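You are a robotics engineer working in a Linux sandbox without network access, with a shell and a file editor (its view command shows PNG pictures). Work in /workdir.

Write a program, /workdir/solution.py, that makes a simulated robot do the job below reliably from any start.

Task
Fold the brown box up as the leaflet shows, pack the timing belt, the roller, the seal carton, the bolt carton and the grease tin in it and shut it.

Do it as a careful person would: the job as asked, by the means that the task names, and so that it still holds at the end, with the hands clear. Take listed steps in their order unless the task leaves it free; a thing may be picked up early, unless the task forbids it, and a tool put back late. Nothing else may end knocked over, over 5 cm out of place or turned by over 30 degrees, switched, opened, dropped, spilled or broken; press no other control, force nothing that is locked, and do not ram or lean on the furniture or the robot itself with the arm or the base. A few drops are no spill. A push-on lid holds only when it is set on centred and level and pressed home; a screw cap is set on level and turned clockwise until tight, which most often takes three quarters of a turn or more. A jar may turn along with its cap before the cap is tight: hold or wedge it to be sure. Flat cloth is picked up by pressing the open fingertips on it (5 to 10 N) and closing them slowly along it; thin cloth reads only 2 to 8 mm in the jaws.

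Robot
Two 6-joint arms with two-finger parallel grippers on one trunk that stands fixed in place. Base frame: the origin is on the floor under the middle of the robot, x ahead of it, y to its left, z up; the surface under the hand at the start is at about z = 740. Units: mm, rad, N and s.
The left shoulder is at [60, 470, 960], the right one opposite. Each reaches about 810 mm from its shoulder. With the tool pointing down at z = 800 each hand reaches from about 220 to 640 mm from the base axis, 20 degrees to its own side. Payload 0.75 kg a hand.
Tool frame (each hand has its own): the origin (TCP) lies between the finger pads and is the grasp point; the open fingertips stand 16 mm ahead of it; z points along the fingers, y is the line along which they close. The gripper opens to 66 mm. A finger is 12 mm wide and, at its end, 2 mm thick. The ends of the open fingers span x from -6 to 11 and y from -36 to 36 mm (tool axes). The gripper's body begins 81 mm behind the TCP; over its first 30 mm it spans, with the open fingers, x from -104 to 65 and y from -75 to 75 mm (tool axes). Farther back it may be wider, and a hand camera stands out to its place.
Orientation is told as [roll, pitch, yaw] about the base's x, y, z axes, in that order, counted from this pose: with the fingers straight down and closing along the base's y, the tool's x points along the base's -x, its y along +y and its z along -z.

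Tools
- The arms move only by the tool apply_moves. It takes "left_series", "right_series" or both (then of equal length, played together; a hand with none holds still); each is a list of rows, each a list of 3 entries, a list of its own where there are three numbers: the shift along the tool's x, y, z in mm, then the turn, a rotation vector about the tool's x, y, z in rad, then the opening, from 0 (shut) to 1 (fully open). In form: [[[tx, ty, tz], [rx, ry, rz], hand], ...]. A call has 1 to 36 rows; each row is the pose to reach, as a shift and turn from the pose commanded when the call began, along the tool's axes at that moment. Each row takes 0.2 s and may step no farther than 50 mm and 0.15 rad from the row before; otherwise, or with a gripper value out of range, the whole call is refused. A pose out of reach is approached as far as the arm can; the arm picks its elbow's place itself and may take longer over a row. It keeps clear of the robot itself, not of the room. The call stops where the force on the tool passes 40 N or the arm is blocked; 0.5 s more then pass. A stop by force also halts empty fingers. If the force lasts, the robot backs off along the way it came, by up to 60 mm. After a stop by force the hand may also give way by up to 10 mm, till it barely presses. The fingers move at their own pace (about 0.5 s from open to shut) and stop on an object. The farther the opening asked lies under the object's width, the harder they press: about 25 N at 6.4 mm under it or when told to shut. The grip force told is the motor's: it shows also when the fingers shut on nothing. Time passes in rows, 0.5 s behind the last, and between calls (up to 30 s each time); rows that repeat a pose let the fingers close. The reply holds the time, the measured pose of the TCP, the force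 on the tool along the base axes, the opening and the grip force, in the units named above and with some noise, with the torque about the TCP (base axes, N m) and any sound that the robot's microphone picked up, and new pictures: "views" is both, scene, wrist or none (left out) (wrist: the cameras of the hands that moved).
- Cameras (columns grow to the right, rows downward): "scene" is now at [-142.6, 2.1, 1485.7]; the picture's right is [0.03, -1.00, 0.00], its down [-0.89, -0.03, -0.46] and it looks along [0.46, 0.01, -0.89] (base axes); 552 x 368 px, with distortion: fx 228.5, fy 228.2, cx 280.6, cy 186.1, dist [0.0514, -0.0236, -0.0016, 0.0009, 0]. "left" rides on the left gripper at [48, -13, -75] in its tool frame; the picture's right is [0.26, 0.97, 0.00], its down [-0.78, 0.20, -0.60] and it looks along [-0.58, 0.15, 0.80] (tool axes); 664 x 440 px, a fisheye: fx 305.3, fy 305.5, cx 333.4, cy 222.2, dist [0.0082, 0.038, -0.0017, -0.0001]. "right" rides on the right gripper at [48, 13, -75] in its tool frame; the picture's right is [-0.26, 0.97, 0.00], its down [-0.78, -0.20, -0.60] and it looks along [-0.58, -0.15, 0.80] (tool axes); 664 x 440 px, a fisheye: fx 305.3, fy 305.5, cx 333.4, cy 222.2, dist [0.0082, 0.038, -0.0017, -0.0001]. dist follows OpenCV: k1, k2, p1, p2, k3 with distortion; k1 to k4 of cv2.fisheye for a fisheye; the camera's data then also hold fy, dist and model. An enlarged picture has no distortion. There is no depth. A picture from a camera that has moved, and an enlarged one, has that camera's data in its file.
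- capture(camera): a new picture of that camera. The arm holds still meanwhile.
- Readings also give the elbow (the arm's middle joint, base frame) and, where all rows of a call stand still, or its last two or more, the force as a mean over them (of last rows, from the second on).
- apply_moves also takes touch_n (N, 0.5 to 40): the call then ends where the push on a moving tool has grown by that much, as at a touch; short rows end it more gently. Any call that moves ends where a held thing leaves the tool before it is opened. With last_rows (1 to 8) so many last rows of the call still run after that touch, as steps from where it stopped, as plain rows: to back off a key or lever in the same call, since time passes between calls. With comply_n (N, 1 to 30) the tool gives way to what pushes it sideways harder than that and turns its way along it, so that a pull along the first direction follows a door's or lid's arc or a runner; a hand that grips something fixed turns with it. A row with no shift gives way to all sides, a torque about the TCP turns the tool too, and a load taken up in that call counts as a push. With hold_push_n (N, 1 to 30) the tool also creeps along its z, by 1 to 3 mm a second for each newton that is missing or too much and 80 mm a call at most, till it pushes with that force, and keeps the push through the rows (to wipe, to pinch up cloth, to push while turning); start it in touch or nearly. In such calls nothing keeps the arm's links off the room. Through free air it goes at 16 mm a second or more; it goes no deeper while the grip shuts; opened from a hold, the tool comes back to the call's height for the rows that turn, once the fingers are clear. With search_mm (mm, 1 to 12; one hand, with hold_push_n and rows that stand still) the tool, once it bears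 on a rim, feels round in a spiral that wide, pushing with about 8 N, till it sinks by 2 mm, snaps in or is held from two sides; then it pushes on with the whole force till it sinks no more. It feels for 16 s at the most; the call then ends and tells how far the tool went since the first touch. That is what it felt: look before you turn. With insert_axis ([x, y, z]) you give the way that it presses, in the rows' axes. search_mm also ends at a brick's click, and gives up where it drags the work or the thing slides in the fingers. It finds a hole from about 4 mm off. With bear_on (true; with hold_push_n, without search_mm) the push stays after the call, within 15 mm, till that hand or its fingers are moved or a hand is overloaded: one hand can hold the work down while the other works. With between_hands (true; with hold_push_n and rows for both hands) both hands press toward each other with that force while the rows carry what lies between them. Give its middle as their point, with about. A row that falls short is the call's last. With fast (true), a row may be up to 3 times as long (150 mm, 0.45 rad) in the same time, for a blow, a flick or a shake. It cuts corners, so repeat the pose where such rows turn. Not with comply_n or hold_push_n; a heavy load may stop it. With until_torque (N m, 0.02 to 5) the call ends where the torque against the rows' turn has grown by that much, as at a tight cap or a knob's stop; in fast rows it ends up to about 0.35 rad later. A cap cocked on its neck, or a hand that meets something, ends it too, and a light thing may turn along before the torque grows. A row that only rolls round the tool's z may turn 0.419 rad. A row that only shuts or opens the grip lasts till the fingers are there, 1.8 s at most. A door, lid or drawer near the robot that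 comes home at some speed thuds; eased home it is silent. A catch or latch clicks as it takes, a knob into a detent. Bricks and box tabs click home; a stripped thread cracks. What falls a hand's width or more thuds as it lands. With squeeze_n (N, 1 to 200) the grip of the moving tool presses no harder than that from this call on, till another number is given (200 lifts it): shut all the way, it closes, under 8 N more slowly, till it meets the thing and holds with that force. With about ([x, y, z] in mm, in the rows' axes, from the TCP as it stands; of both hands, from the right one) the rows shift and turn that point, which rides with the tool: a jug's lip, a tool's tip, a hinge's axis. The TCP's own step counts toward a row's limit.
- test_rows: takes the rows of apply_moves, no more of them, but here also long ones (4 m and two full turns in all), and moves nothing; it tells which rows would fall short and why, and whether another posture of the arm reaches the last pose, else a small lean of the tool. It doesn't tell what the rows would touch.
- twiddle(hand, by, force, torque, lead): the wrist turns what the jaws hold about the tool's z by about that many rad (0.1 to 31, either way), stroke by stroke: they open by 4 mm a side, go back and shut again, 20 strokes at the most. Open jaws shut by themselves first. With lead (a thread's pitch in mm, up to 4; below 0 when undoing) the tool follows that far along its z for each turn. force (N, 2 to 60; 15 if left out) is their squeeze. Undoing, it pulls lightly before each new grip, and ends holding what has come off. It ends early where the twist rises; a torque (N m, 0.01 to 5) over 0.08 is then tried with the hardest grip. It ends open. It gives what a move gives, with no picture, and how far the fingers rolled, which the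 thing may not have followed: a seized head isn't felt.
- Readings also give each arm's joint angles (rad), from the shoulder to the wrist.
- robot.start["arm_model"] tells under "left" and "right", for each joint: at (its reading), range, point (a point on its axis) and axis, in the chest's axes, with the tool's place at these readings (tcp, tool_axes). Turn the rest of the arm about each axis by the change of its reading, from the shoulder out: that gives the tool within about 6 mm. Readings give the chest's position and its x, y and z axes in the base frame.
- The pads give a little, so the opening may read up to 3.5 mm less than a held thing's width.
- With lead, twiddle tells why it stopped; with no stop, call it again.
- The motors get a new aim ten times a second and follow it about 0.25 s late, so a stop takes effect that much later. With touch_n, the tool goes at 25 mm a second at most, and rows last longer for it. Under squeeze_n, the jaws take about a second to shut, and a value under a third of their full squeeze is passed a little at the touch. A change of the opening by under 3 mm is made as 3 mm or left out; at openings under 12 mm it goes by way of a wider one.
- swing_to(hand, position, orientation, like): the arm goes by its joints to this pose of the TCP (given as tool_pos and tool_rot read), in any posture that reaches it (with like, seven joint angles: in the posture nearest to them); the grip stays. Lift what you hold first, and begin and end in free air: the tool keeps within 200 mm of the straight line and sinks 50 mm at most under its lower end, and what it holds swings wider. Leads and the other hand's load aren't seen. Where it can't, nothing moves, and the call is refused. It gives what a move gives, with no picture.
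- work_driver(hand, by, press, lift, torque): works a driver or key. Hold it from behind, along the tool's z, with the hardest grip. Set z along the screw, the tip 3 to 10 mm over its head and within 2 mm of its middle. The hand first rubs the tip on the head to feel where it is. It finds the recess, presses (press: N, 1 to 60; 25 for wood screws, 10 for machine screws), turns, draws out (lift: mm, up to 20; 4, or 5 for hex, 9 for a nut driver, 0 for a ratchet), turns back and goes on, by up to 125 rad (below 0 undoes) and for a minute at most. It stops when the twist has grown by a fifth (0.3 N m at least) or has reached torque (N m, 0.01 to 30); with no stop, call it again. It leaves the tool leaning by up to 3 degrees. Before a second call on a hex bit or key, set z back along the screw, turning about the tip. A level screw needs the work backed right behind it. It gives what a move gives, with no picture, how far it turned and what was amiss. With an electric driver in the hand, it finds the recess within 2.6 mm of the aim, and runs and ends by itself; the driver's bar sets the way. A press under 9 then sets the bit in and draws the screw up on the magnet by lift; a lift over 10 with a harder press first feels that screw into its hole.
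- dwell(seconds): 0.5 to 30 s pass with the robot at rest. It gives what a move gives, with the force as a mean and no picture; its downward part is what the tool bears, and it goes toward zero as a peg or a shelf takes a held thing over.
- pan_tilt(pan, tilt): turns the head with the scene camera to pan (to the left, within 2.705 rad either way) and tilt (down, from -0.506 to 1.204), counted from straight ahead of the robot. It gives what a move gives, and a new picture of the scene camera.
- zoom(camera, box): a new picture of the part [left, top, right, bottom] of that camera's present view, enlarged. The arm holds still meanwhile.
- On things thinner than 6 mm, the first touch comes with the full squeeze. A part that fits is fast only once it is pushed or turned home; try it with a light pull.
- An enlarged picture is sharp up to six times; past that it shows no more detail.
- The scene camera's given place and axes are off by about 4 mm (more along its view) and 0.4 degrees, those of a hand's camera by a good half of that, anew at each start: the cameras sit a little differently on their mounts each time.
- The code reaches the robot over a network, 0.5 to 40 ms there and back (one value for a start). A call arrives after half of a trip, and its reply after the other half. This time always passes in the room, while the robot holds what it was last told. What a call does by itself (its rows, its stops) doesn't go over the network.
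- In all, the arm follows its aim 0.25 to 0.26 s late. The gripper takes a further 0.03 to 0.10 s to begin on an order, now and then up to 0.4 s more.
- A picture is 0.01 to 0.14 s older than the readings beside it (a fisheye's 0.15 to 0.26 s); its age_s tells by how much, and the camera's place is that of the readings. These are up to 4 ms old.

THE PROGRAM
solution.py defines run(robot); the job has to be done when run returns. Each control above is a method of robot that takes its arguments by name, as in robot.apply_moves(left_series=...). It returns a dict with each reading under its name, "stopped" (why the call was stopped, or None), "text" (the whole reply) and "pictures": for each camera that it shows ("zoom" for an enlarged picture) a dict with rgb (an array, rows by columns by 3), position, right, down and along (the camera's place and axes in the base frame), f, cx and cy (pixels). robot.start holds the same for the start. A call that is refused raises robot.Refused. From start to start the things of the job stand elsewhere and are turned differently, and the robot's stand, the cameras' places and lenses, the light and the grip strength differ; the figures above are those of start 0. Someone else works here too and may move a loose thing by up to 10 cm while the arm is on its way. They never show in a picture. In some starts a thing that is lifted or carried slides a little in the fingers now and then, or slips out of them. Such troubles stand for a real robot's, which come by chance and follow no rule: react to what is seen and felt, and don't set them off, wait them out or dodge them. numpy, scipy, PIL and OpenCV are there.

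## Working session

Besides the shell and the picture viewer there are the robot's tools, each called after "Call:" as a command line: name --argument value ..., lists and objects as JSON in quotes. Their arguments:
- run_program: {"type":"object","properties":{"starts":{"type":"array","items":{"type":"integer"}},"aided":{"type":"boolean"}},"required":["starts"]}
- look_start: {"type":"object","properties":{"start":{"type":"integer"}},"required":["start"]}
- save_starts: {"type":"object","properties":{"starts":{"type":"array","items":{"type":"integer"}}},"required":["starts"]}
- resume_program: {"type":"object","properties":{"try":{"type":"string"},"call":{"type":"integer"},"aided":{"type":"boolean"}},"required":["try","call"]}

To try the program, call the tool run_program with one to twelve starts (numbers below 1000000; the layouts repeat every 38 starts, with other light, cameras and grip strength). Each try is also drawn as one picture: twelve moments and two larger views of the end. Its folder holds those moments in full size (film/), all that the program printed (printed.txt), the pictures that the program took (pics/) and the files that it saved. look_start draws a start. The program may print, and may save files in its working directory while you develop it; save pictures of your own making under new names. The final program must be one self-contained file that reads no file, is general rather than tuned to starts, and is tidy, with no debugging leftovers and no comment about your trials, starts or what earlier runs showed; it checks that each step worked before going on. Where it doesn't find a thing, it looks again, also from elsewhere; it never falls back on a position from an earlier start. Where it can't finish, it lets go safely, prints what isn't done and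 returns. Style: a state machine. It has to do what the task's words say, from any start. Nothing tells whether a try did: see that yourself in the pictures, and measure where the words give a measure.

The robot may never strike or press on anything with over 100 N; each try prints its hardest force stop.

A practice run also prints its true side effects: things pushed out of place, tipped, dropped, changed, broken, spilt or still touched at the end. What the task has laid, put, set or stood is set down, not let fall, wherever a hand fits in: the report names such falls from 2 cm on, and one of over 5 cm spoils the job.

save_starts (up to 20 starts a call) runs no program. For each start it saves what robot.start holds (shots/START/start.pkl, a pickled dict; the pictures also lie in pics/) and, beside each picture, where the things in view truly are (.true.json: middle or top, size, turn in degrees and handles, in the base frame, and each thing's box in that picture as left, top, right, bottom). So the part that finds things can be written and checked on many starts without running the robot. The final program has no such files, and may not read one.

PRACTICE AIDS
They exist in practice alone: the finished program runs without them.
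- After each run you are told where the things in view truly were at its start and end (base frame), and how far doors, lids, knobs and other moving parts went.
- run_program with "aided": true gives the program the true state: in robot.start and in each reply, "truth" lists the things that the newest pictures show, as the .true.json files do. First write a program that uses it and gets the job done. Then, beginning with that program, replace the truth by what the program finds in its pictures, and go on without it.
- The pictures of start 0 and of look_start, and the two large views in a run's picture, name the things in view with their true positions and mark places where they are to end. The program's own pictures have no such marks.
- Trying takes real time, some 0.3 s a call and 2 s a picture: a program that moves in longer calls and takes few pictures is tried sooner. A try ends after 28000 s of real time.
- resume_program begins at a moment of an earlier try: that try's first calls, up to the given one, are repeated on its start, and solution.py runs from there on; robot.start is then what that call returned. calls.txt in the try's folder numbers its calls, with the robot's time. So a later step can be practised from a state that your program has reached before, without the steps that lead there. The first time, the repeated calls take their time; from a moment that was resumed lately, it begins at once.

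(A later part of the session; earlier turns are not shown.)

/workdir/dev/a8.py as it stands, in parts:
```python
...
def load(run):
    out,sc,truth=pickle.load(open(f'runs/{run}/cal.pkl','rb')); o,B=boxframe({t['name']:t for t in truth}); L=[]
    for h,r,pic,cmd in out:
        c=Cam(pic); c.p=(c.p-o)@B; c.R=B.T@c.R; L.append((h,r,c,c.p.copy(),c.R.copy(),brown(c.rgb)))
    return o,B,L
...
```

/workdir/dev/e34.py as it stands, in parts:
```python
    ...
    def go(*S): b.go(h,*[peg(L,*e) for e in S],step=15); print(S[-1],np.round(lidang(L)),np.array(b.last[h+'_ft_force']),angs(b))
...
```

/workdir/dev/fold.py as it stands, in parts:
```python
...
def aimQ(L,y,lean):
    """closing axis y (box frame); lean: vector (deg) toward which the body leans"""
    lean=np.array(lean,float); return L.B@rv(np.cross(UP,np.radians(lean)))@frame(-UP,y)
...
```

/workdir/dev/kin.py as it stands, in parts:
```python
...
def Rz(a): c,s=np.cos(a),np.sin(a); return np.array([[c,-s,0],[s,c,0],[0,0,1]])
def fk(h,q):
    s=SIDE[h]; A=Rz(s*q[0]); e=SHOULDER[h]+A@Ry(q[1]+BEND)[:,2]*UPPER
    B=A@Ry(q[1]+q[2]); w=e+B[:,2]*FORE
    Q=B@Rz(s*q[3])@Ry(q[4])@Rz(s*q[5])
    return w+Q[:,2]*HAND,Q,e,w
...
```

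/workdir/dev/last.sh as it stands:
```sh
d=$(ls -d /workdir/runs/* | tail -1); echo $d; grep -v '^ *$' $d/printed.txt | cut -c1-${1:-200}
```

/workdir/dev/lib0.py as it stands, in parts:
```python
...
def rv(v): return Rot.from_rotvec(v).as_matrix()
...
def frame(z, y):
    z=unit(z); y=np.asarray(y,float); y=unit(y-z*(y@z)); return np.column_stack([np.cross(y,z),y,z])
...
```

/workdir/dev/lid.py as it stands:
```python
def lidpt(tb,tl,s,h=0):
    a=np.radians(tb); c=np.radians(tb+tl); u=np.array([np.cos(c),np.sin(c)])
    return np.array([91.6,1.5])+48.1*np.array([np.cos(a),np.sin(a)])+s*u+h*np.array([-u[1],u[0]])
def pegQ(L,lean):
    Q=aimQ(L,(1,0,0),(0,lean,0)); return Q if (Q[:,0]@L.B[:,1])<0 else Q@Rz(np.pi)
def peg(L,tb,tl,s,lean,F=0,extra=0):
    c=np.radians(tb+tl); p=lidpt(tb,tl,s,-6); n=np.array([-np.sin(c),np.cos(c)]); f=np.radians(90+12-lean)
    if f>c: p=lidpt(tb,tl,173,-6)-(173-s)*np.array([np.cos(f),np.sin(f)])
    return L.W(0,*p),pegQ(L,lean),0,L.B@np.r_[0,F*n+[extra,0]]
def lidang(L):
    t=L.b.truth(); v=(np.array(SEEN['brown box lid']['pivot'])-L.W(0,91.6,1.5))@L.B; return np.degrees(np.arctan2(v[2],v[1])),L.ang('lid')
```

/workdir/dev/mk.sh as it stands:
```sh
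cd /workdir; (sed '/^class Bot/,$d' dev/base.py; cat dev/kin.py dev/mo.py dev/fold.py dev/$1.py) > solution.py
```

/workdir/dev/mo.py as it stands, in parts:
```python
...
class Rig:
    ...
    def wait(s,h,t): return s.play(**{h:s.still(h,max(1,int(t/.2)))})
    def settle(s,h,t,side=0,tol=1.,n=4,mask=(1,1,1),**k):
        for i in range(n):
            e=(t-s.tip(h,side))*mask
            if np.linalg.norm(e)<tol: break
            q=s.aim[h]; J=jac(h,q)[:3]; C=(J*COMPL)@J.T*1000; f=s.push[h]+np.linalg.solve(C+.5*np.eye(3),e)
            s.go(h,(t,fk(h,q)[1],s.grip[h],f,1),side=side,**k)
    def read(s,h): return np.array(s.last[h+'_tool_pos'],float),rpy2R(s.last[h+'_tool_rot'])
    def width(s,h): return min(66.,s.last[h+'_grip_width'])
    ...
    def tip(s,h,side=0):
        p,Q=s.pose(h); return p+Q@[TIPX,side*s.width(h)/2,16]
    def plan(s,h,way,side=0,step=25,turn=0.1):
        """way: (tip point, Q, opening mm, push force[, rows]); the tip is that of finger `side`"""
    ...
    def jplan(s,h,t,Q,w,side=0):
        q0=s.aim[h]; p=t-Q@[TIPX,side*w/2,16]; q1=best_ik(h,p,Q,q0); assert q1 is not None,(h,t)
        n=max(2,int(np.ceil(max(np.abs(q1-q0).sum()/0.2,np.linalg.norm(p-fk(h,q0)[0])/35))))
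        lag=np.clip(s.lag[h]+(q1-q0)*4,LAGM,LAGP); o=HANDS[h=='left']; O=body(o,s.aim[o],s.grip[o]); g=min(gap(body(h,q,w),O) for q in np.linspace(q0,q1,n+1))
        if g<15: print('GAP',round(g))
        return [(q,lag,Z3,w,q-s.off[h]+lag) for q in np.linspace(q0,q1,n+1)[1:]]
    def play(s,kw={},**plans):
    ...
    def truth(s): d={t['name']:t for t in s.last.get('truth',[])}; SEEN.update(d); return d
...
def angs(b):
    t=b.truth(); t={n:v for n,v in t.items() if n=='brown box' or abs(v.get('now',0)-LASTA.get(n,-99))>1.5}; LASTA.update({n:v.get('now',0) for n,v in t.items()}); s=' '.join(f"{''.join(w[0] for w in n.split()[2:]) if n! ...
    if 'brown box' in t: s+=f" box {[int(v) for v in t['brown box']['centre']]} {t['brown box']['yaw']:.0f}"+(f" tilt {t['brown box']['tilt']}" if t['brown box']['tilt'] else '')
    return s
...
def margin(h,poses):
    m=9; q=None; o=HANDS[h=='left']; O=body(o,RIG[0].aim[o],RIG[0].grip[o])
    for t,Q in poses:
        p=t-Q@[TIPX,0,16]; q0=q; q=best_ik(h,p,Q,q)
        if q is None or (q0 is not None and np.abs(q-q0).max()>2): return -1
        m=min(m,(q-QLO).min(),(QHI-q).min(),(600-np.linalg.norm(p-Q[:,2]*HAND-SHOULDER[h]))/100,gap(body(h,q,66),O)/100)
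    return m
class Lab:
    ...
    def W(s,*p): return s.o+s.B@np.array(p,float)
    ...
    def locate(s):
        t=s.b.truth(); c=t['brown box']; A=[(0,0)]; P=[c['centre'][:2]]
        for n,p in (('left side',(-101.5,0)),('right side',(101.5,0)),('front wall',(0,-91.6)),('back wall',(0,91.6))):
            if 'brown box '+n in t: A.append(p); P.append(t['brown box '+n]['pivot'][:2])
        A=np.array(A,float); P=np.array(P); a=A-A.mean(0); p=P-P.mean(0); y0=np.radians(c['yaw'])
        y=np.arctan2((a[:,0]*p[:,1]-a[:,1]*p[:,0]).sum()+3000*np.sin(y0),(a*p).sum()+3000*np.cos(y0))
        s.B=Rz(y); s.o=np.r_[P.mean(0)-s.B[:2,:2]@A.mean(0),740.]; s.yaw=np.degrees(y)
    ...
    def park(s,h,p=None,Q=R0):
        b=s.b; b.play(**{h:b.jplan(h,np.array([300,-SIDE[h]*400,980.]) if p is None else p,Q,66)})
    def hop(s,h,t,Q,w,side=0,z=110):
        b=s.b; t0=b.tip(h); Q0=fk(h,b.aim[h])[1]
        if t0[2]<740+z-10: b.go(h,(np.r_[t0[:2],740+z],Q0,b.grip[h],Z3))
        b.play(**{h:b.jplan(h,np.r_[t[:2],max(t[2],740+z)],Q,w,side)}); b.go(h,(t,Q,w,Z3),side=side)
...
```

```bash
cd /workdir; cat > dev/a16.py <<'E'
import json,glob,numpy as np
P=np.load('dev/poses.npy')
for s in range(26):
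    T={}
    for f in glob.glob(f'shots/{s}/pics/*.true.json'):
        d=json.load(open(f)); d=d if isinstance(d,list) else d.get('things',d)
        for t in d: T[t['name']]=t
    if s==3:
        for n,t in T.items():
            if not n.startswith('brown box '): print(t)
    o=f'{s:2d} box {P[s,0]:.0f},{P[s,1]:.0f},{np.degrees(P[s,2]):.0f} '
    for n in ('timing belt','roller','seal carton','bolt carton','grease tin'):
        if n in T:
            c=T[n]['centre']; d=np.hypot(c[0]-60,abs(c[1])-470); o+=f"| {n[:4]} {c[0]:.0f},{c[1]:.0f} y{T[n]['yaw']:.0f} d{d:.0f} "
        else: o+=f'| {n[:4]} ? '
    print(o)
E
python dev/a16.py
```

```text
 0 box 386,-140,-10 | timi 377,-413 y-6 d322 | roll 679,-340 y98 d633 | seal 429,380 y-71 d380 | bolt 488,258 y88 d478 | grea 315,238 y60 d345 
 1 box 422,-105,-4 | timi 437,-501 y-66 d378 | roll 279,-335 y-10 d257 | seal 477,392 y101 d424 | bolt 693,340 y-98 d646 | grea 298,277 y91 d306 
 2 box 449,-161,22 | timi 586,-441 y124 d527 | roll 352,-389 y175 d303 | seal 553,197 y-159 d564 | bolt 350,249 y-121 d365 | grea 645,351 y112 d597 
{'name': 'brown box', 'centre': [471.0, -46.0, 741.0], 'size': [203.0, 183.0, 3.0], 'yaw': -5.0, 'tilt': 0, 'foot_top_z': [740.0, 743.0], 'box': [106, 37, 257, 215]}
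{'name': 'timing belt', 'centre': [647.0, -276.0, 753.0], 'size': [137.0, 43.0, 26.0], 'yaw': -160.0, 'tilt': 0, 'foot_top_z': [740.0, 766.0]}
{'name': 'roller', 'centre': [495.0, -353.0, 753.0], 'size': [50.0, 50.0, 27.0], 'yaw': -121.0, 'tilt': 0, 'foot_top_z': [740.0, 767.0], 'box': [0, 113, 38, 156]}
{'name': 'seal carton', 'centre': [696.0, 361.0, 751.0], 'size': [50.0, 50.0, 22.0], 'yaw': 65.0, 'tilt': 0, 'foot_top_z': [740.0, 762.0], 'box': [373, 280, 411, 312]}
{'name': 'bolt carton', 'centre': [570.0, 406.0, 752.0], 'size': [62.0, 36.0, 24.0], 'yaw': -100.0, 'tilt': 0, 'foot_top_z': [740.0, 764.0], 'box': [422, 243, 435, 264]}
{'name': 'grease tin', 'centre': [358.0, 323.0, 752.0], 'size': [44.0, 44.0, 24.0], 'yaw': 149.0, 'tilt': 0, 'foot_top_z': [740.0, 764.0], 'box': [437, 109, 476, 149]}
 3 box 471,-46,-5 | timi 647,-276 y-160 d618 | roll 495,-353 y-121 d450 | seal 696,361 y65 d645 | bolt 570,406 y-100 d514 | grea 358,323 y149 d332 
 4 box 346,-86,-11 | timi 657,-327 y-144 d614 | roll 399,-413 y-76 d344 | seal 380,447 y168 d321 | bolt 367,325 y3 d340 | grea 564,351 y-109 d518 
 5 box 308,-122,1 | timi 408,-385 y-127 d358 | roll 512,-302 y-93 d482 | seal 299,355 y-32 d265 | bolt 604,267 y-135 d581 | grea 457,260 y-174 d449 
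 6 box 462,-27,11 | timi 616,-286 y109 d586 | roll 327,-289 y152 d323 | seal 423,463 y-150 d363 | bolt 667,389 y-57 d612 | grea 524,447 y101 d465 
 7 box 349,-81,11 | timi 383,-401 y156 d330 | roll 521,-365 y-140 d473 | seal 497,331 y178 d459 | bolt 639,281 y-27 d609 | grea 379,334 y161 d347 
 8 box 440,-31,21 | timi 650,-291 y123 d617 | roll 338,-337 y136 d308 | seal 572,373 y-51 d521 | bolt 411,435 y-66 d353 | grea 702,471 y134 d642 
 9 box 424,-45,24 | timi 679,-362 y136 d628 | roll 486,-381 y6 d435 | seal 325,376 y-63 d281 | bolt 467,343 y-101 d426 | grea 560,255 y-109 d544 
10 box 361,-129,-1 | timi 648,-448 y-67 d588 | roll 395,-496 y-18 d336 | seal 543,185 y-55 d561 | bolt 401,295 y-42 d383 | grea 700,180 y137 d703 
11 box 477,-79,27 | timi 700,-286 y37 d666 | roll 428,-304 y153 d404 | seal 526,370 y-70 d477 | bolt 550,467 y-25 d490 | grea 599,281 y30 d571 
12 box 454,13,-14 | timi 588,-365 y180 d538 | roll 377,-352 y-171 d338 | seal 323,458 y128 d263 | bolt 749,354 y-71 d699 | grea 671,402 y168 d615 
13 box 442,-35,11 | timi 571,-476 y46 d511 | roll 442,-368 y-108 d395 | seal 327,390 y-64 d279 | bolt 462,466 y13 d402 | grea 612,274 y-44 d586 
14 box 396,-116,-1 | timi 501,-496 y5 d442 | roll 660,-323 y-17 d618 | seal 349,329 y73 d322 | bolt 726,268 y86 d696 | grea 540,298 y-76 d510 
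15 box 411,-88,-11 | timi 704,-333 y121 d658 | roll 508,-453 y67 d448 | seal 339,365 y151 d298 | bolt 516,348 y82 d472 | grea 727,370 y-102 d674 
16 box 501,-34,10 | timi 623,-364 y139 d573 | roll 378,-267 y112 d377 | seal 372,463 y147 d312 | bolt 488,397 y177 d434 | grea 567,499 y174 d508 
17 box 475,-14,8 | timi 567,-311 y85 d531 | roll 438,-391 y-54 d386 | seal 588,481 y-112 d528 | bolt 431,410 y42 d376 | grea 657,404 y23 d601 
18 box 348,-158,7 | timi 462,-467 y128 d402 | roll 298,-490 y42 d239 | seal 575,200 y-99 d581 | bolt 366,359 y98 d326 | grea 480,279 y152 d461 
19 box 328,-68,25 | timi 494,-430 y-20 d436 | roll 358,-466 y-18 d298 | seal 400,382 y116 d351 | bolt 617,185 y-31 d626 | grea 496,230 y154 d498 
20 box 301,-110,-14 | timi 615,-427 y69 d557 | roll 379,-412 y-108 d324 | seal 325,339 y176 d296 | bolt 471,265 y-140 d459 | grea 699,256 y-107 d674 
21 box 429,-123,25 | timi 637,-443 y146 d578 | roll 296,-400 y-13 d246 | seal 421,302 y39 d398 | bolt 514,274 y-144 d495 | grea 715,287 y-15 d680 
22 box 482,-4,-12 | timi 644,-331 y160 d600 | roll 364,-315 y-45 d341 | seal 511,508 y-134 d453 | bolt 445,362 y-119 d400 | grea 611,397 y-66 d556 
23 box 440,3,4 | timi 516,-339 y76 d474 | roll 605,-318 y121 d566 | seal 320,528 y10 d266 | bolt 766,384 y44 d711 | grea 666,448 y56 d606 
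24 box 309,-85,-23 | timi 425,-370 y26 d378 | roll 393,-485 y-64 d333 | seal 313,342 y4 d284 | bolt 484,385 y175 d432 | grea 623,253 y-175 d603 
25 box 374,-213,-7 | timi 560,-484 y-148 d500 | roll 357,-438 y-145 d299 | seal 600,130 y-18 d638 | bolt 432,269 y15 d423 | grea 294,265 y-24 d311 
```

```bash
cd /workdir; cat > dev/pack.py <<'E'
def pickplace(L,h,name,c,yaw,wid,to,closeaxis):
    b=L.b; best=[]
    dirs=np.radians(yaw+90+np.array([0,180] if name in('timing belt','bolt carton') else [0,90,180,270] if name=='seal carton' else range(0,360,30)))
    for a in dirs:
        for lean in (0,10,-10,20,-20,30,-30):
            y=np.array([np.cos(a),np.sin(a),0]); Q=rv(y*np.radians(lean))@frame(-UP,y)
            t=np.r_[c[:2],753]+Q[:,2]*4/-Q[2,2]
            for a2 in (closeaxis,closeaxis+180):
                T=Rz(np.radians(a2+L.yaw)-a); Q2=T@Q; t2=L.W(*to,3)+T@(t-np.r_[c[:2],740])
                m=min(margin(h,[(t+UP*90,Q),(t,Q)]),margin(h,[(t2+UP*90,Q2),(t2,Q2)]))
                best.append((min(m,.25)-abs(lean)*.002,t,Q,t2,Q2,lean))
    m,t,Q,t2,Q2,lean=max(best,key=lambda e:e[0]); print(name,'margin',m,'lean',lean)
    L.hop(h,t+UP*30,Q,66,z=130); b.settle(h,t+UP*30); f=b.push[h]; b.go(h,(t,Q,66,f),step=10); b.settle(h,t)
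    b.go(h,(t,Q,0,b.push[h],3)); print('grip',b.last[h+'_grip_width'],b.last[h+'_grasp_force'],b.last[h+'_ft_force'])
    b.go(h,(t+UP*100,Q,0,Z3)); b.wait(h,1); print('lifted',b.tip(h)-t,b.last[h+'_grip_width'],b.last[h+'_ft_force'],b.truth().get(name))
    b.go(h,(t+UP*150,Q,0,Z3))
    if h=='left': b.play(**{h:b.jplan(h,np.array([540,200,900.]),Q2,0)})
    b.play(**{h:b.jplan(h,t2+UP*120,Q2,0)}); b.go(h,(t2+UP*55,Q2,0,Z3)); b.settle(h,t2+UP*55); f=b.push[h]
    b.go(h,(t2+UP*8,Q2,0,f),step=10); b.settle(h,t2+UP*8); f=b.push[h]; b.go(h,(t2,Q2,0,f-3*UP,4)); print('down',b.tip(h)-t2,b.last[h+'_ft_force'])
    w=b.width(h)+9; t2=b.tip(h); b.go(h,(t2,Q2,w,f,3),(t2-Q2[:,2]*110,Q2,w,f)); T=b.truth()[name]; print('placed',(T['centre']-L.o)@L.B,T['yaw'],T['tilt'],angs(b))
    if h=='left': b.play(**{h:b.jplan(h,np.array([540,200,900.]),Q2,66)})
E
cat > dev/e35.py <<'E'
exec(open('/workdir/dev/lid.py').read()); exec(open('/workdir/dev/pack.py').read())
def run(robot):
    L=Lab(robot); b=L.b; W=L.W; L.locate(); h='left'
    t=b.tip(h); Q=fk(h,b.aim[h])[1]; b.go(h,(t+[0,120,0],Q,0,Z3)); L.park(h,np.array([450,400,950.]))
    h='right'; Q=fk(h,b.aim[h])[1]; t=b.tip(h); b.go(h,(t+np.array([360,-20,740])-L.o,Q,0,-3*UP),step=15); L.locate(); print(L.o,L.yaw)
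    t=b.tip(h); b.go(h,(t,Q,20,Z3,3),(t-Q[:,2]*90,Q,20,Z3)); L.locate(); print(L.o,L.yaw)
    pickplace(L,h,'timing belt',np.array([647,-276.]),-160,43,(-57,3),0)
    pickplace(L,h,'roller',np.array([495,-353.]),0,50,(58,-33),90); L.park(h)
    h='left'
    pickplace(L,h,'seal carton',np.array([696,361.]),65,50,(-3,36),90)
    pickplace(L,h,'bolt carton',np.array([570,406.]),-100,36,(-3,-33),0)
    pickplace(L,h,'grease tin',np.array([358,323.]),0,44,(60,36),90)
    print('clock',b.last['clock'])
    print(' '*2000)
E
sh dev/mk.sh e35
```

```text
(no output)
```

Call:
resume_program --try "061_start3" --call 423 --aided true

```text
start 3: the program ran to its end; ended at 1010 s after 123 calls; force stops 0; side effects: none; picture: runs/063_start3/film.png
truly, at the start (base frame, mm): brown box middle [471.0, -46.0, 741.0], turned -5.0 degrees; timing belt middle [647.0, -276.0, 753.0], turned -160.0 degrees; brown box inside top [471.0, -44.0, 743.0], turned -5.0 degrees; roller middle [495.0, -353.0, 753.0], turned -121.0 degrees; seal carton middle [696.0, 361.0, 751.0], turned 65.0 degrees; bolt carton middle [570.0, 406.0, 752.0], turned -100.0 degrees; grease tin middle [358.0, 323.0, 752.0], turned 149.0 degrees; brown box left front ear middle [336.0, -152.0, 741.0], turned to -0.0 degrees (shut 90.0, open 0.0); brown box left side middle [346.0, -35.0, 741.0], turned to 0.0 degrees (shut 90.0, open 0.0); brown box left back ear middle [355.0, 80.0, 741.0], turned to 0.0 degrees (shut 90.0, open 0.0); brown box left lid wing middle [375.0, 193.0, 741.0], turned to 0.0 degrees (shut 90.0, open 0.0); brown box front wall middle [461.0, -161.0, 741.0], turned to -0.0 degrees (shut 90.0, open 0.0); brown box wall top middle [459.0, -188.0, 741.0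], turned to -0.0 degrees (shut 90.0, open 0.0); brown box inner wall middle [456.0, -215.0, 741.0], turned to 0.0 degrees (shut 90.0, open 0.0); brown box back wall middle [480.0, 70.0, 741.0], turned to -0.0 degrees (shut 90.0, open 0.0); brown box lid middle [490.0, 180.0, 741.0], turned to 0.0 degrees (shut 90.0, open 0.0)
truly, at the end (base frame, mm): brown box middle [353.0, -22.0, 741.0], turned 0.0 degrees; timing belt middle [297.0, -15.0, 756.0], turned -88.0 degrees; brown box inside top [353.0, -20.0, 743.0], turned 0.0 degrees; roller middle [417.0, -50.0, 756.0], turned -118.0 degrees; seal carton middle [354.0, 22.0, 754.0], turned 91.0 degrees; bolt carton middle [356.0, -51.0, 755.0], turned 91.0 degrees; grease tin middle [405.0, 248.0, 752.0], turned 143.0 degrees; brown box right lid wing middle [450.0, 168.0, 840.0], turned to 85.9 degrees (shut 90.0, open 0.0); brown box lid flap middle [352.0, 232.0, 892.0], turned to 91.5 degrees (shut 90.0, open 0.0); brown box lid middle [352.0, 176.0, 823.0], turned to 2.3 degrees (shut 90.0, open 0.0); brown box right back ear middle [427.0, 69.0, 766.0], turned to 85.0 degrees (shut 90.0, open 0.0); brown box back wall middle [352.0, 89.0, 756.0], turned to 36.0 degrees (shut 90.0, open 0.0); brown box right side middle [454.0, -22.0, 766.0], turned to 89.5 degrees (shut 90.0, open 0.0); brown box left lid wing middle [255.0, 167.0, 840.0], turned to 88.8 degrees (shut 90.0, open 0.0); box leaflet middle [766.0, 25.0, 873.0], turned -87.0 degrees; brown box left back ear middle [277.0, 69.0, 766.0], turned to 84.3 degrees (shut 90.0, open 0.0)
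truly, parts that move: brown box left front ear turns from 90 (shut) to 0 (open) degrees: -0 at the start, -0 to 89.6 on the way, 89.6 at the end; brown box left side turns from 90 (shut) to 0 (open) degrees: 0 at the start, 0 to 89.1 on the way, 89 at the end; brown box left back ear turns from 90 (shut) to 0 (open) degrees: 0 at the start, 0 to 85.2 on the way, 84.3 at the end; brown box left lid wing turns from 90 (shut) to 0 (open) degrees: 0 at the start, 0 to 88.8 on the way, 88.8 at the end; brown box front wall turns from 90 (shut) to 0 (open) degrees: -0 at the start, -0 to 89.4 on the way, 89.4 at the end; brown box wall top turns from 90 (shut) to 0 (open) degrees: -0 at the start, -0 to 86.5 on the way, 86.4 at the end; brown box inner wall turns from 90 (shut) to 0 (open) degrees: 0 at the start, 0 to 92.7 on the way, 92.7 at the end; brown box back wall turns from 90 (shut) to 0 (open) degrees: -0 at the start, -0 to 41.7 on the way, 36 at the end
_top_z': [836.0, 860.0]}
down [-0.9  1.3 -0.9] [-2.5, 3.9, 5.1]
placed [ -3.5 -31.8  15. ] 89.0 0 bw=38 box [356, -22, 741] -2
grease tin margin 0.23 lean 10
grip 0.0 18.1 [1.4, -0.3, 0.8]
lifted [  0.1  -1.  101.3] 0.0 [1.2, -0.4, -2.8] {'name': 'grease tin', 'centre': [405.0, 248.0, 752.0], 'size': [44.0, 44.0, 24.0], 'yaw': 143.0, 'tilt': 0, 'foot_top_z': [740.0, 764.0]}
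down [-1.3  1.9 -4.4] [-0.1, 0.7, 2.0]
placed [ 42.8 267.3  12. ] 143.0 0 bw=36 rlw=86 box [353, -22, 741] 0
clock 1010.1
```

```bash
cd /workdir; sh dev/last.sh 220
```

```text
/workdir/runs/063_start3
restored 0.0 /workdir/runs/061_start3/st.pkl
[361.6 -19.4 740. ] -0.274076557896139
[361.6 -19.2 740. ] -0.13001326309725506
timing belt margin 0.21 lean -20
grip 40.9 22.7 [-1.6, -0.2, 2.6]
lifted [-2.3  0.6 90.6] 40.9 [0.6, 0.2, -3.7] {'name': 'timing belt', 'centre': [646.0, -276.0, 846.0], 'size': [137.0, 43.0, 26.0], 'yaw': -160.0, 'tilt': 1, 'foot_top_z': [832.0, 860.0]}
down [ 0.2 -1.6 -1.5] [-0.4, -1.3, 3.5]
placed [-61.6   5.1  16. ] -90.0 0 bw=41 fw=89 iw=93 lbe=85 lfe=90 ls=89 flap=92 rs=90 wt=86 box [356, -22, 741] -2
roller margin 0.25 lean 0
grip 49.6 23.1 [-1.8, 0.1, 2.6]
lifted [-1.6 -0.3 97. ] 49.6 [0.5, 0.6, -3.9] {'name': 'roller', 'centre': [494.0, -354.0, 852.0], 'size': [50.0, 50.0, 27.0], 'yaw': -121.0, 'tilt': 0, 'foot_top_z': [839.0, 866.0]}
down [-0.4 -1.2 -0.4] [-0.3, -1.1, 4.9]
placed [ 57.5 -33.7  16. ] -120.0 0 rlw=88 box [356, -22, 741] -2
seal carton margin 0.19 lean 30
grip 49.0 23.0 [-2.8, 1.3, 1.5]
lifted [-2.   0.5 91.4] 49.0 [2.7, 0.1, -2.2] {'name': 'seal carton', 'centre': [694.0, 361.0, 845.0], 'size': [50.0, 50.0, 22.0], 'yaw': 65.0, 'tilt': 1, 'foot_top_z': [834.0, 857.0]}
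down [-0.1  2.2 -2. ] [-1.4, 3.1, 3.6]
placed [-3.7 41.2 14. ] 89.0 0 llw=89 l=3 box [356, -22, 741] -2
bolt carton margin 0.21 lean 20
grip 35.4 22.7 [1.9, -0.4, 4.5]
lifted [-2.1 -0.6 94.2] 35.4 [0.4, -0.9, -3.8] {'name': 'bolt carton', 'centre': [569.0, 405.0, 848.0], 'size': [62.0, 36.0, 24.0], 'yaw': -101.0, 'tilt': 1, 'foot_top_z': [836.0, 860.0]}
down [-0.9  1.3 -0.9] [-2.5, 3.9, 5.1]
placed [ -3.5 -31.8  15. ] 89.0 0 bw=38 box [356, -22, 741] -2
grease tin margin 0.23 lean 10
grip 0.0 18.1 [1.4, -0.3, 0.8]
lifted [  0.1  -1.  101.3] 0.0 [1.2, -0.4, -2.8] {'name': 'grease tin', 'centre': [405.0, 248.0, 752.0], 'size': [44.0, 44.0, 24.0], 'yaw': 143.0, 'tilt': 0, 'foot_top_z': [740.0, 764.0]}
down [-1.3  1.9 -4.4] [-0.1, 0.7, 2.0]
placed [ 42.8 267.3  12. ] 143.0 0 bw=36 rlw=86 box [353, -22, 741] 0
clock 1010.1
```

View /workdir/runs/063_start3/film.png

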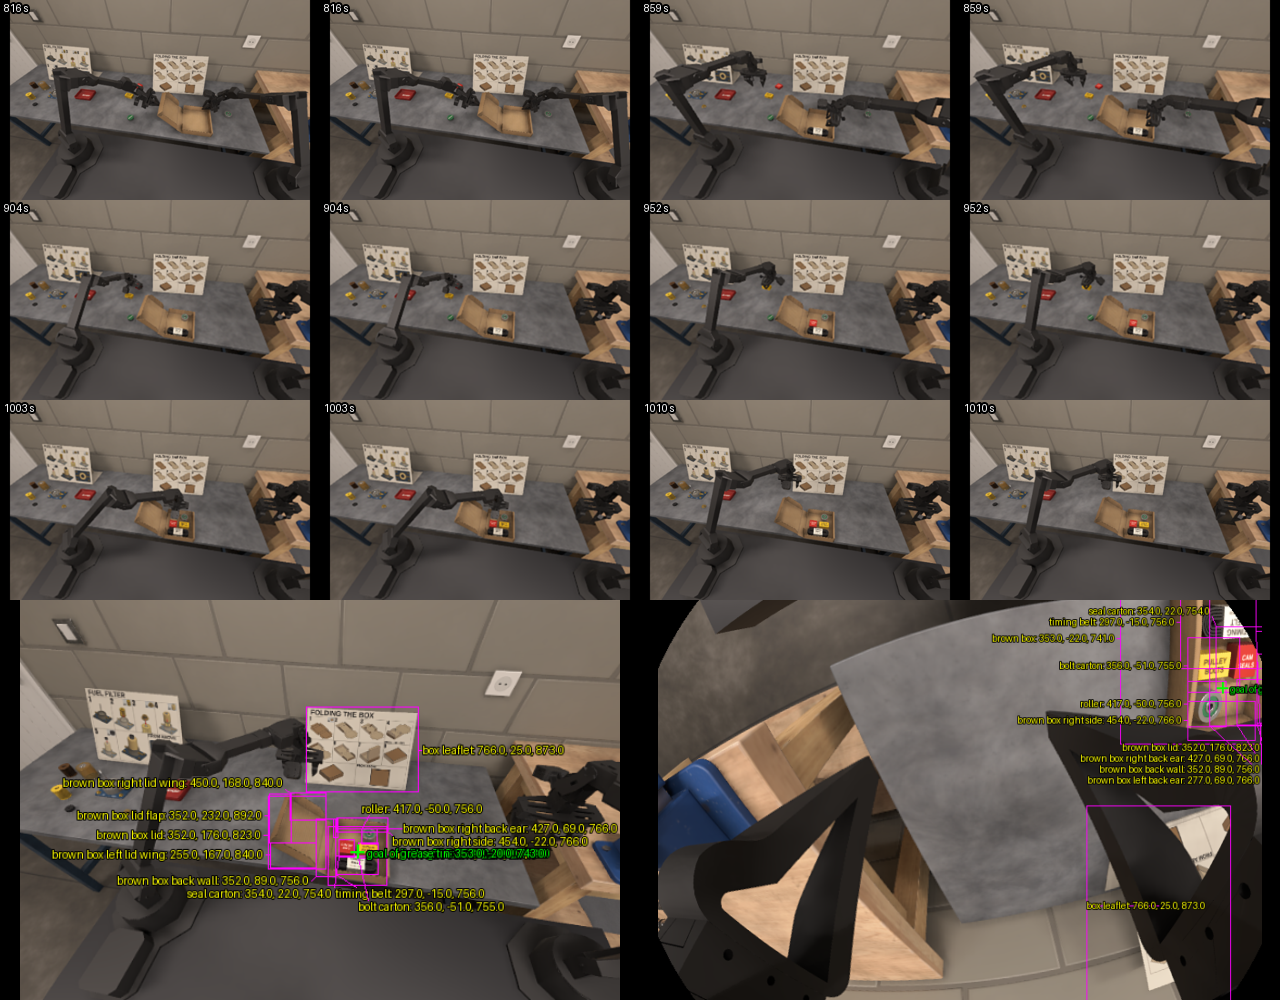

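```bash
cd /workdir; tail -3 runs/063_start3/calls.txt | cut -c1-200
cat > dev/e36.py <<'E'
exec(open('/workdir/dev/lid.py').read())
def run(robot):
    L=Lab(robot); b=L.b; W=L.W; L.locate(); h='left'
    tb,tl=lidang(L); print(tb,tl); t,Q,w,F=peg(L,tb,tl,150,50)
    b.play(left=b.jplan(h,np.array([540,400,980.]),Q,0)); b.play(left=b.jplan(h,t+L.B@[0,90,30],Q,0)); b.go(h,(t+L.B@[0,40,0],Q,0,Z3))
    def go(*S): b.go(h,*[peg(L,*e) for e in S],step=15); print(S[-1],np.round(lidang(L)),np.array(b.last[h+'_ft_force']),angs(b))
    go((tb,tl,150,50),(47,10,150,50,1),(62,14,150,50,1),(76,14,140,50,1),(90,16,130,45,1)); go((90,35,120,42,1),(90,48,120,40,1)); go((90,58,120,40,1))
    go((90,68,120,35,2)); go((90,73,120,30,2)); go((90,78,120,30,2)); go((90,83,120,30,2)); go((90,88,120,30,3)); go((90,92,120,30,8))
    b.wait(h,2); print('clock',b.last['clock'])
    t=b.tip(h); Q=pegQ(L,30)
    for z in (10,30,60,100): b.go(h,(t+UP*z,Q,0,Z3)); b.wait(h,1); print(z,lidang(L),angs(b))
    print(' '*2000)
E
sh dev/mk.sh e36
```

```text
544 1006.0 s apply_moves
545 1008.1 s apply_moves
546 1010.1 s apply_moves
```

Call:
resume_program --try "063_start3" --call 546 --aided true

```text
start 3: the program ran to its end; ended at 1052 s after 22 calls; force stops 0; side effects: none; picture: runs/064_start3/film.png
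truly, at the start (base frame, mm): brown box middle [471.0, -46.0, 741.0], turned -5.0 degrees; timing belt middle [647.0, -276.0, 753.0], turned -160.0 degrees; brown box inside top [471.0, -44.0, 743.0], turned -5.0 degrees; roller middle [495.0, -353.0, 753.0], turned -121.0 degrees; seal carton middle [696.0, 361.0, 751.0], turned 65.0 degrees; bolt carton middle [570.0, 406.0, 752.0], turned -100.0 degrees; grease tin middle [358.0, 323.0, 752.0], turned 149.0 degrees; brown box left front ear middle [336.0, -152.0, 741.0], turned to -0.0 degrees (shut 90.0, open 0.0); brown box left side middle [346.0, -35.0, 741.0], turned to 0.0 degrees (shut 90.0, open 0.0); brown box left back ear middle [355.0, 80.0, 741.0], turned to 0.0 degrees (shut 90.0, open 0.0); brown box left lid wing middle [375.0, 193.0, 741.0], turned to 0.0 degrees (shut 90.0, open 0.0); brown box front wall middle [461.0, -161.0, 741.0], turned to -0.0 degrees (shut 90.0, open 0.0); brown box wall top middle [459.0, -188.0, 741.0], turned to -0.0 degrees (shut 90.0, open 0.0); brown box inner wall middle [456.0, -215.0, 741.0], turned to 0.0 degrees (shut 90.0, open 0.0); brown box back wall middle [480.0, 70.0, 741.0], turned to -0.0 degrees (shut 90.0, open 0.0); brown box lid middle [490.0, 180.0, 741.0], turned to 0.0 degrees (shut 90.0, open 0.0)
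truly, at the end (base frame, mm): brown box middle [360.0, -35.0, 741.0], turned 0.0 degrees; timing belt middle [304.0, -29.0, 756.0], turned -89.0 degrees; brown box inside top [360.0, -34.0, 743.0], turned 0.0 degrees; roller middle [424.0, -64.0, 756.0], turned -119.0 degrees; seal carton middle [361.0, 8.0, 754.0], turned 90.0 degrees; bolt carton middle [363.0, -65.0, 755.0], turned 91.0 degrees; grease tin middle [405.0, 248.0, 752.0], turned 143.0 degrees; brown box lid flap middle [360.0, -66.0, 899.0], turned to 90.3 degrees (shut 90.0, open 0.0); brown box lid middle [360.0, 8.0, 851.0], turned to 58.1 degrees (shut 90.0, open 0.0); brown box left lid wing middle [262.0, -7.0, 840.0], turned to 88.8 degrees (shut 90.0, open 0.0); brown box wall top middle [360.0, -124.0, 790.0], turned to 86.4 degrees (shut 90.0, open 0.0); brown box inner wall middle [360.0, -120.0, 766.0], turned to 92.7 degrees (shut 90.0, open 0.0); brown box front wall middle [360.0, -127.0, 766.0], turned to 89.4 degrees (shut 90.0, open 0.0); brown box right side middle [461.0, -36.0, 766.0], turned to 89.5 degrees (shut 90.0, open 0.0); brown box left side middle [258.0, -35.0, 766.0], turned to 89.0 degrees (shut 90.0, open 0.0); brown box left front ear middle [287.0, -124.0, 766.0], turned to 89.6 degrees (shut 90.0, open 0.0)
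truly, parts that move: brown box left front ear turns from 90 (shut) to 0 (open) degrees: -0 at the start, -0 to 89.6 on the way, 89.6 at the end; brown box left side turns from 90 (shut) to 0 (open) degrees: 0 at the start, 0 to 89.1 on the way, 89 at the end; brown box left back ear turns from 90 (shut) to 0 (open) degrees: 0 at the start, 0 to 90 on the way, 90 at the end; brown box left lid wing turns from 90 (shut) to 0 (open) degrees: 0 at the start, 0 to 88.8 on the way, 88.8 at the end; brown box front wall turns from 90 (shut) to 0 (open) degrees: -0 at the start, -0 to 89.4 on the way, 89.4 at the end; brown box wall top turns from 90 (shut) to 0 (open) degrees: -0 at the start, -0 to 86.5 on the way, 86.4 at the end; brown box inner wall turns from 90 (shut) to 0 (open) degrees: 0 at the start, 0 to 92.7 on the way, 92.7 at the end; brown box back wall turns from 90 (shut) to 0 (open) degrees: -0 at the start, -0 to 90.6 on the way, 82.8 at the end
 2) [97. 76.] [-4.   8.4 13. ]  box [355, -27, 741] 0
(90, 88, 120, 30, 3) [103.  76.] [-5.2 11.8 20.7]  box [358, -32, 741] 0
(90, 92, 120, 30, 8) [106.  76.] [-7.7 14.2 30.1]  box [359, -35, 741] 0
clock 1042.3
10 (np.float64(106.06480668465596), 70.3) l=70 box [360, -35, 741] 0
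30 (np.float64(104.94482261356869), 65.7) bw=89 l=66 box [360, -35, 741] 0
60 (np.float64(99.18267482227223), 61.9) bw=83 l=62 box [360, -35, 741] 0
100 (np.float64(92.0674122845808), 58.1) l=58 box [360, -35, 741] 0
```

```bash
cd /workdir; sh dev/last.sh 220
```

```text
/workdir/runs/064_start3
restored 0.0 /workdir/runs/063_start3/st.pkl
36.626670589873534 2.3
(90, 16, 130, 45, 1) [91. 14.] [-1.8  2.9  1.4] bw=90 lbe=90 llw=89 ls=89 l=14 flap=92 rlw=86 rs=90 wt=86 box [353, -22, 741] 0
(90, 48, 120, 40, 1) [91. 45.] [-2.   2.1  2.1] iw=93 l=45 box [353, -22, 741] 0
(90, 58, 120, 40, 1) [91. 55.] [-2.   3.4  1.8] fw=89 l=55 box [353, -22, 741] 0
(90, 68, 120, 35, 2) [91. 66.] [-2.6  2.6  1.7] l=66 rlw=88 box [353, -22, 741] 0
(90, 73, 120, 30, 2) [91. 72.] [-2.4  3.1  2. ] l=72 box [353, -22, 741] 0
(90, 78, 120, 30, 2) [92. 76.] [-3.4  7.1  5.7] l=76 box [353, -23, 741] 0
(90, 83, 120, 30, 2) [97. 76.] [-4.   8.4 13. ]  box [355, -27, 741] 0
(90, 88, 120, 30, 3) [103.  76.] [-5.2 11.8 20.7]  box [358, -32, 741] 0
(90, 92, 120, 30, 8) [106.  76.] [-7.7 14.2 30.1]  box [359, -35, 741] 0
clock 1042.3
10 (np.float64(106.06480668465596), 70.3) l=70 box [360, -35, 741] 0
30 (np.float64(104.94482261356869), 65.7) bw=89 l=66 box [360, -35, 741] 0
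60 (np.float64(99.18267482227223), 61.9) bw=83 l=62 box [360, -35, 741] 0
100 (np.float64(92.0674122845808), 58.1) l=58 box [360, -35, 741] 0
```

```bash
cd /workdir; tail -22 runs/064_start3/calls.txt | cut -c1-200 | tr '\n' ';'
cat > dev/e37.py <<'E'
exec(open('/workdir/dev/lid.py').read())
def run(robot):
    L=Lab(robot); b=L.b; W=L.W; L.locate(); h='left'
    def sh(t): print(t,np.round(lidang(L)),np.array(b.last[h+'_ft_force']),np.array(b.last['right_ft_force']),(b.tip('right')-L.o)@L.B,angs(b))
    def go(*S): b.go(h,*[peg(L,*e) for e in S],step=15); sh(S[-1])
    go((90,72,120,30,2))
    Q=aimQ(L,(1,0,0),(0,-50,0)); Q=Q if Q[2,0]<0 else Q@Rz(np.pi)
    b.play(right=b.jplan('right',W(0,-130,110),Q,0)); b.go('right',(W(0,-92,72),Q,0,Z3)); b.settle('right',W(0,-92,72)); f=b.push['right']; sh('near')
    b.go('right',(W(0,-78,72),Q,0,f+[0,1,0]),step=4); sh('pushed')
    b.play(left=b.plan(h,[peg(L,90,80,120,30,2)+(5,)]),right=b.plan('right',[(W(0,-78,60),Q,0,f+[0,1,0],5)])); sh('in')
    b.go('right',(W(0,-120,90),Q,0,Z3)); sh('away')
    go((90,85,130,30,2)); go((90,90,140,30,3)); go((90,92,150,30,8)); go((90,92,150,30,16))
    b.wait(h,2); print('clock',b.last['clock'])
    t=b.tip(h); Q=pegQ(L,30)
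    for z in (10,30,60,100): b.go(h,(t+UP*z,Q,0,Z3)); b.wait(h,1); sh(z)
    print(' '*2000)
E
sh dev/mk.sh e37
```

```text
547 1017.8 s apply_moves;548 1023.6 s apply_moves;549 1026.8 s apply_moves;550 1027.9 s apply_moves;551 1032.6 s apply_moves;552 1034.1 s apply_moves;553 1035.1 s apply_moves;554 1036.0 s apply_moves;555 1036.7 s apply_moves;556 1037.6 s apply_moves;557 1038.3 s apply_moves;558 1039.1 s apply_moves;559 1039.8 s apply_moves;560 1042.3 s apply_moves;561 1043.3 s apply_moves;562 1044.8 s apply_moves;563 1045.6 s apply_moves;564 1047.1 s apply_moves;565 1048.0 s apply_moves;566 1049.5 s apply_moves;567 1050.5 s apply_moves;568 1052.0 s apply_moves;
```

Call:
resume_program --try "064_start3" --call 554 --aided true

```text
start 3: the program ran to its end; ended at 1067 s after 23 calls; force stops 0; side effects: kit box lid is still touched; picture: runs/065_start3/film.png
truly, at the start (base frame, mm): brown box middle [471.0, -46.0, 741.0], turned -5.0 degrees; timing belt middle [647.0, -276.0, 753.0], turned -160.0 degrees; brown box inside top [471.0, -44.0, 743.0], turned -5.0 degrees; roller middle [495.0, -353.0, 753.0], turned -121.0 degrees; seal carton middle [696.0, 361.0, 751.0], turned 65.0 degrees; bolt carton middle [570.0, 406.0, 752.0], turned -100.0 degrees; grease tin middle [358.0, 323.0, 752.0], turned 149.0 degrees; brown box left front ear middle [336.0, -152.0, 741.0], turned to -0.0 degrees (shut 90.0, open 0.0); brown box left side middle [346.0, -35.0, 741.0], turned to 0.0 degrees (shut 90.0, open 0.0); brown box left back ear middle [355.0, 80.0, 741.0], turned to 0.0 degrees (shut 90.0, open 0.0); brown box left lid wing middle [375.0, 193.0, 741.0], turned to 0.0 degrees (shut 90.0, open 0.0); brown box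 front wall middle [461.0, -161.0, 741.0], turned to -0.0 degrees (shut 90.0, open 0.0); brown box wall top middle [459.0, -188.0, 741.0], turned to -0.0 degrees (shut 90.0, open 0.0); brown box inner wall middle [456.0, -215.0, 741.0], turned to 0.0 degrees (shut 90.0, open 0.0); brown box back wall middle [480.0, 70.0, 741.0], turned to -0.0 degrees (shut 90.0, open 0.0); brown box lid middle [490.0, 180.0, 741.0], turned to 0.0 degrees (shut 90.0, open 0.0)
truly, at the end (base frame, mm): brown box middle [355.0, -28.0, 741.0], turned 1.0 degrees; timing belt middle [299.0, -22.0, 756.0], turned -88.0 degrees; brown box inside top [355.0, -27.0, 743.0], turned 1.0 degrees; roller middle [419.0, -56.0, 756.0], turned -118.0 degrees; seal carton middle [356.0, 16.0, 754.0], turned 91.0 degrees; bolt carton middle [359.0, -57.0, 755.0], turned 91.0 degrees; grease tin middle [405.0, 248.0, 752.0], turned 143.0 degrees; brown box lid flap middle [355.0, -86.0, 867.0], turned to 91.0 degrees (shut 90.0, open 0.0); brown box wall top middle [355.0, -117.0, 790.0], turned to 86.4 degrees (shut 90.0, open 0.0); brown box lid middle [354.0, -3.0, 836.0], turned to 64.2 degrees (shut 90.0, open 0.0); brown box front wall middle [356.0, -120.0, 766.0], turned to 89.4 degrees (shut 90.0, open 0.0); brown box inner wall middle [355.0, -113.0, 766.0], turned to 92.8 degrees (shut 90.0, open 0.0); brown box right front ear middle [428.0, -116.0, 766.0], turned to 89.6 degrees (shut 90.0, open 0.0); brown box right lid wing middle [452.0, -15.0, 822.0], turned to 87.8 degrees (shut 90.0, open 0.0); brown box left lid wing middle [257.0, -17.0, 822.0], turned to 88.8 degrees (shut 90.0, open 0.0); brown box right side middle [456.0, -27.0, 766.0], turned to 89.5 degrees (shut 90.0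, open 0.0)
truly, parts that move: brown box left front ear turns from 90 (shut) to 0 (open) degrees: -0 at the start, -0 to -0 on the way, -0 at the end; brown box left side turns from 90 (shut) to 0 (open) degrees: 0 at the start, 0 to 89.4 on the way, 89.4 at the end; brown box left back ear turns from 90 (shut) to 0 (open) degrees: 0 at the start, 0 to 90 on the way, 90 at the end; brown box left lid wing turns from 90 (shut) to 0 (open) degrees: 0 at the start, 0 to 88.8 on the way, 88.8 at the end; brown box front wall turns from 90 (shut) to 0 (open) degrees: -0 at the start, -0 to 89.4 on the way, 89.4 at the end; brown box wall top turns from 90 (shut) to 0 (open) degrees: -0 at the start, -0 to 86.4 on the way, 86.4 at the end; brown box inner wall turns from 90 (shut) to 0 (open) degrees: 0 at the start, 0 to 92.8 on the way, 92.8 at the end; brown box back wall turns from 90 (shut) to 0 (open) degrees: -0 at the start, -0 to 90.5 on the way, 89.4 at the end
16) [98. 92.] [-3.8 10.1 20.1] [ 2.3  1.7 -2.8] [   0.6 -118.9   93.4]  box [355, -28, 741] 1
clock 1056.8
10 [97. 91.] [ 1.4 -1.9 -1.2] [ 1.8  1.3 -1.1] [   0.3 -119.3   93.7] flap=90 box [355, -28, 741] 1
30 [94. 84.] [ 0.4 -1.2 -1.8] [ 1.6  0.5 -2.3] [   0.2 -119.3   93.9] l=84 box [355, -28, 741] 1
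60 [93. 75.] [ 0.8 -1.2 -1.7] [ 1.9  1.6 -1. ] [   0.1 -119.4   94.1] l=75 box [355, -28, 741] 1
100 [91. 64.] [ 1.  -1.6 -2.8] [ 1.8  0.7 -1.7] [   0.2 -119.3   94.2] l=64 box [355, -28, 741] 1
```

```bash
cd /workdir; sh dev/last.sh 220
```

```text
/workdir/runs/065_start3
restored 0.0 /workdir/runs/064_start3/st.pkl
(90, 72, 120, 30, 2) [91. 71.] [-1.6  4.   1.3] [ 0.  -0.4 -0.4] [ -55.5 -378.4  243. ] bw=90 fw=89 iw=93 llw=89 ls=89 l=71 flap=92 rlw=88 rs=90 wt=86 box [353, -22, 741] 0
near [91. 71.] [-1.6  2.8  1.8] [0.2 0.2 0.7] [  1.2 -91.2  72.3] rfe=90 box [353, -22, 741] 0
pushed [91. 71.] [-0.4  1.9  1.5] [-2.  -3.2  1.7] [ -2.8 -79.9  69.3] flap=107 box [353, -22, 741] 0
in [90. 80.] [-2.7  3.9  2.7] [-1.1 -4.   1.3] [ -2.5 -80.   57.9] l=80 flap=112 box [353, -22, 741] 0
away [90. 80.] [-1.9  3.9  1.7] [ 4.   1.9 -2.3] [   1.6 -118.5   93.2] flap=94 box [353, -22, 741] 0
(90, 85, 130, 30, 2) [91. 85.] [-3.5  4.3  1.8] [ 3.1  0.6 -2.3] [   1.1 -118.8   93.1] l=85 box [353, -22, 741] 0
(90, 90, 140, 30, 3) [91. 91.] [-2.4  4.5  1.6] [ 2.4  2.1 -2.7] [   0.8 -118.8   93.3] l=91 flap=92 box [353, -22, 741] 0
(90, 92, 150, 30, 8) [98. 92.] [-4.9  9.3 12.7] [ 2.4  1.4 -2.6] [   0.7 -118.8   93.3]  box [355, -28, 741] 1
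(90, 92, 150, 30, 16) [98. 92.] [-3.8 10.1 20.1] [ 2.3  1.7 -2.8] [   0.6 -118.9   93.4]  box [355, -28, 741] 1
clock 1056.8
10 [97. 91.] [ 1.4 -1.9 -1.2] [ 1.8  1.3 -1.1] [   0.3 -119.3   93.7] flap=90 box [355, -28, 741] 1
30 [94. 84.] [ 0.4 -1.2 -1.8] [ 1.6  0.5 -2.3] [   0.2 -119.3   93.9] l=84 box [355, -28, 741] 1
60 [93. 75.] [ 0.8 -1.2 -1.7] [ 1.9  1.6 -1. ] [   0.1 -119.4   94.1] l=75 box [355, -28, 741] 1
100 [91. 64.] [ 1.  -1.6 -2.8] [ 1.8  0.7 -1.7] [   0.2 -119.3   94.2] l=64 box [355, -28, 741] 1
```

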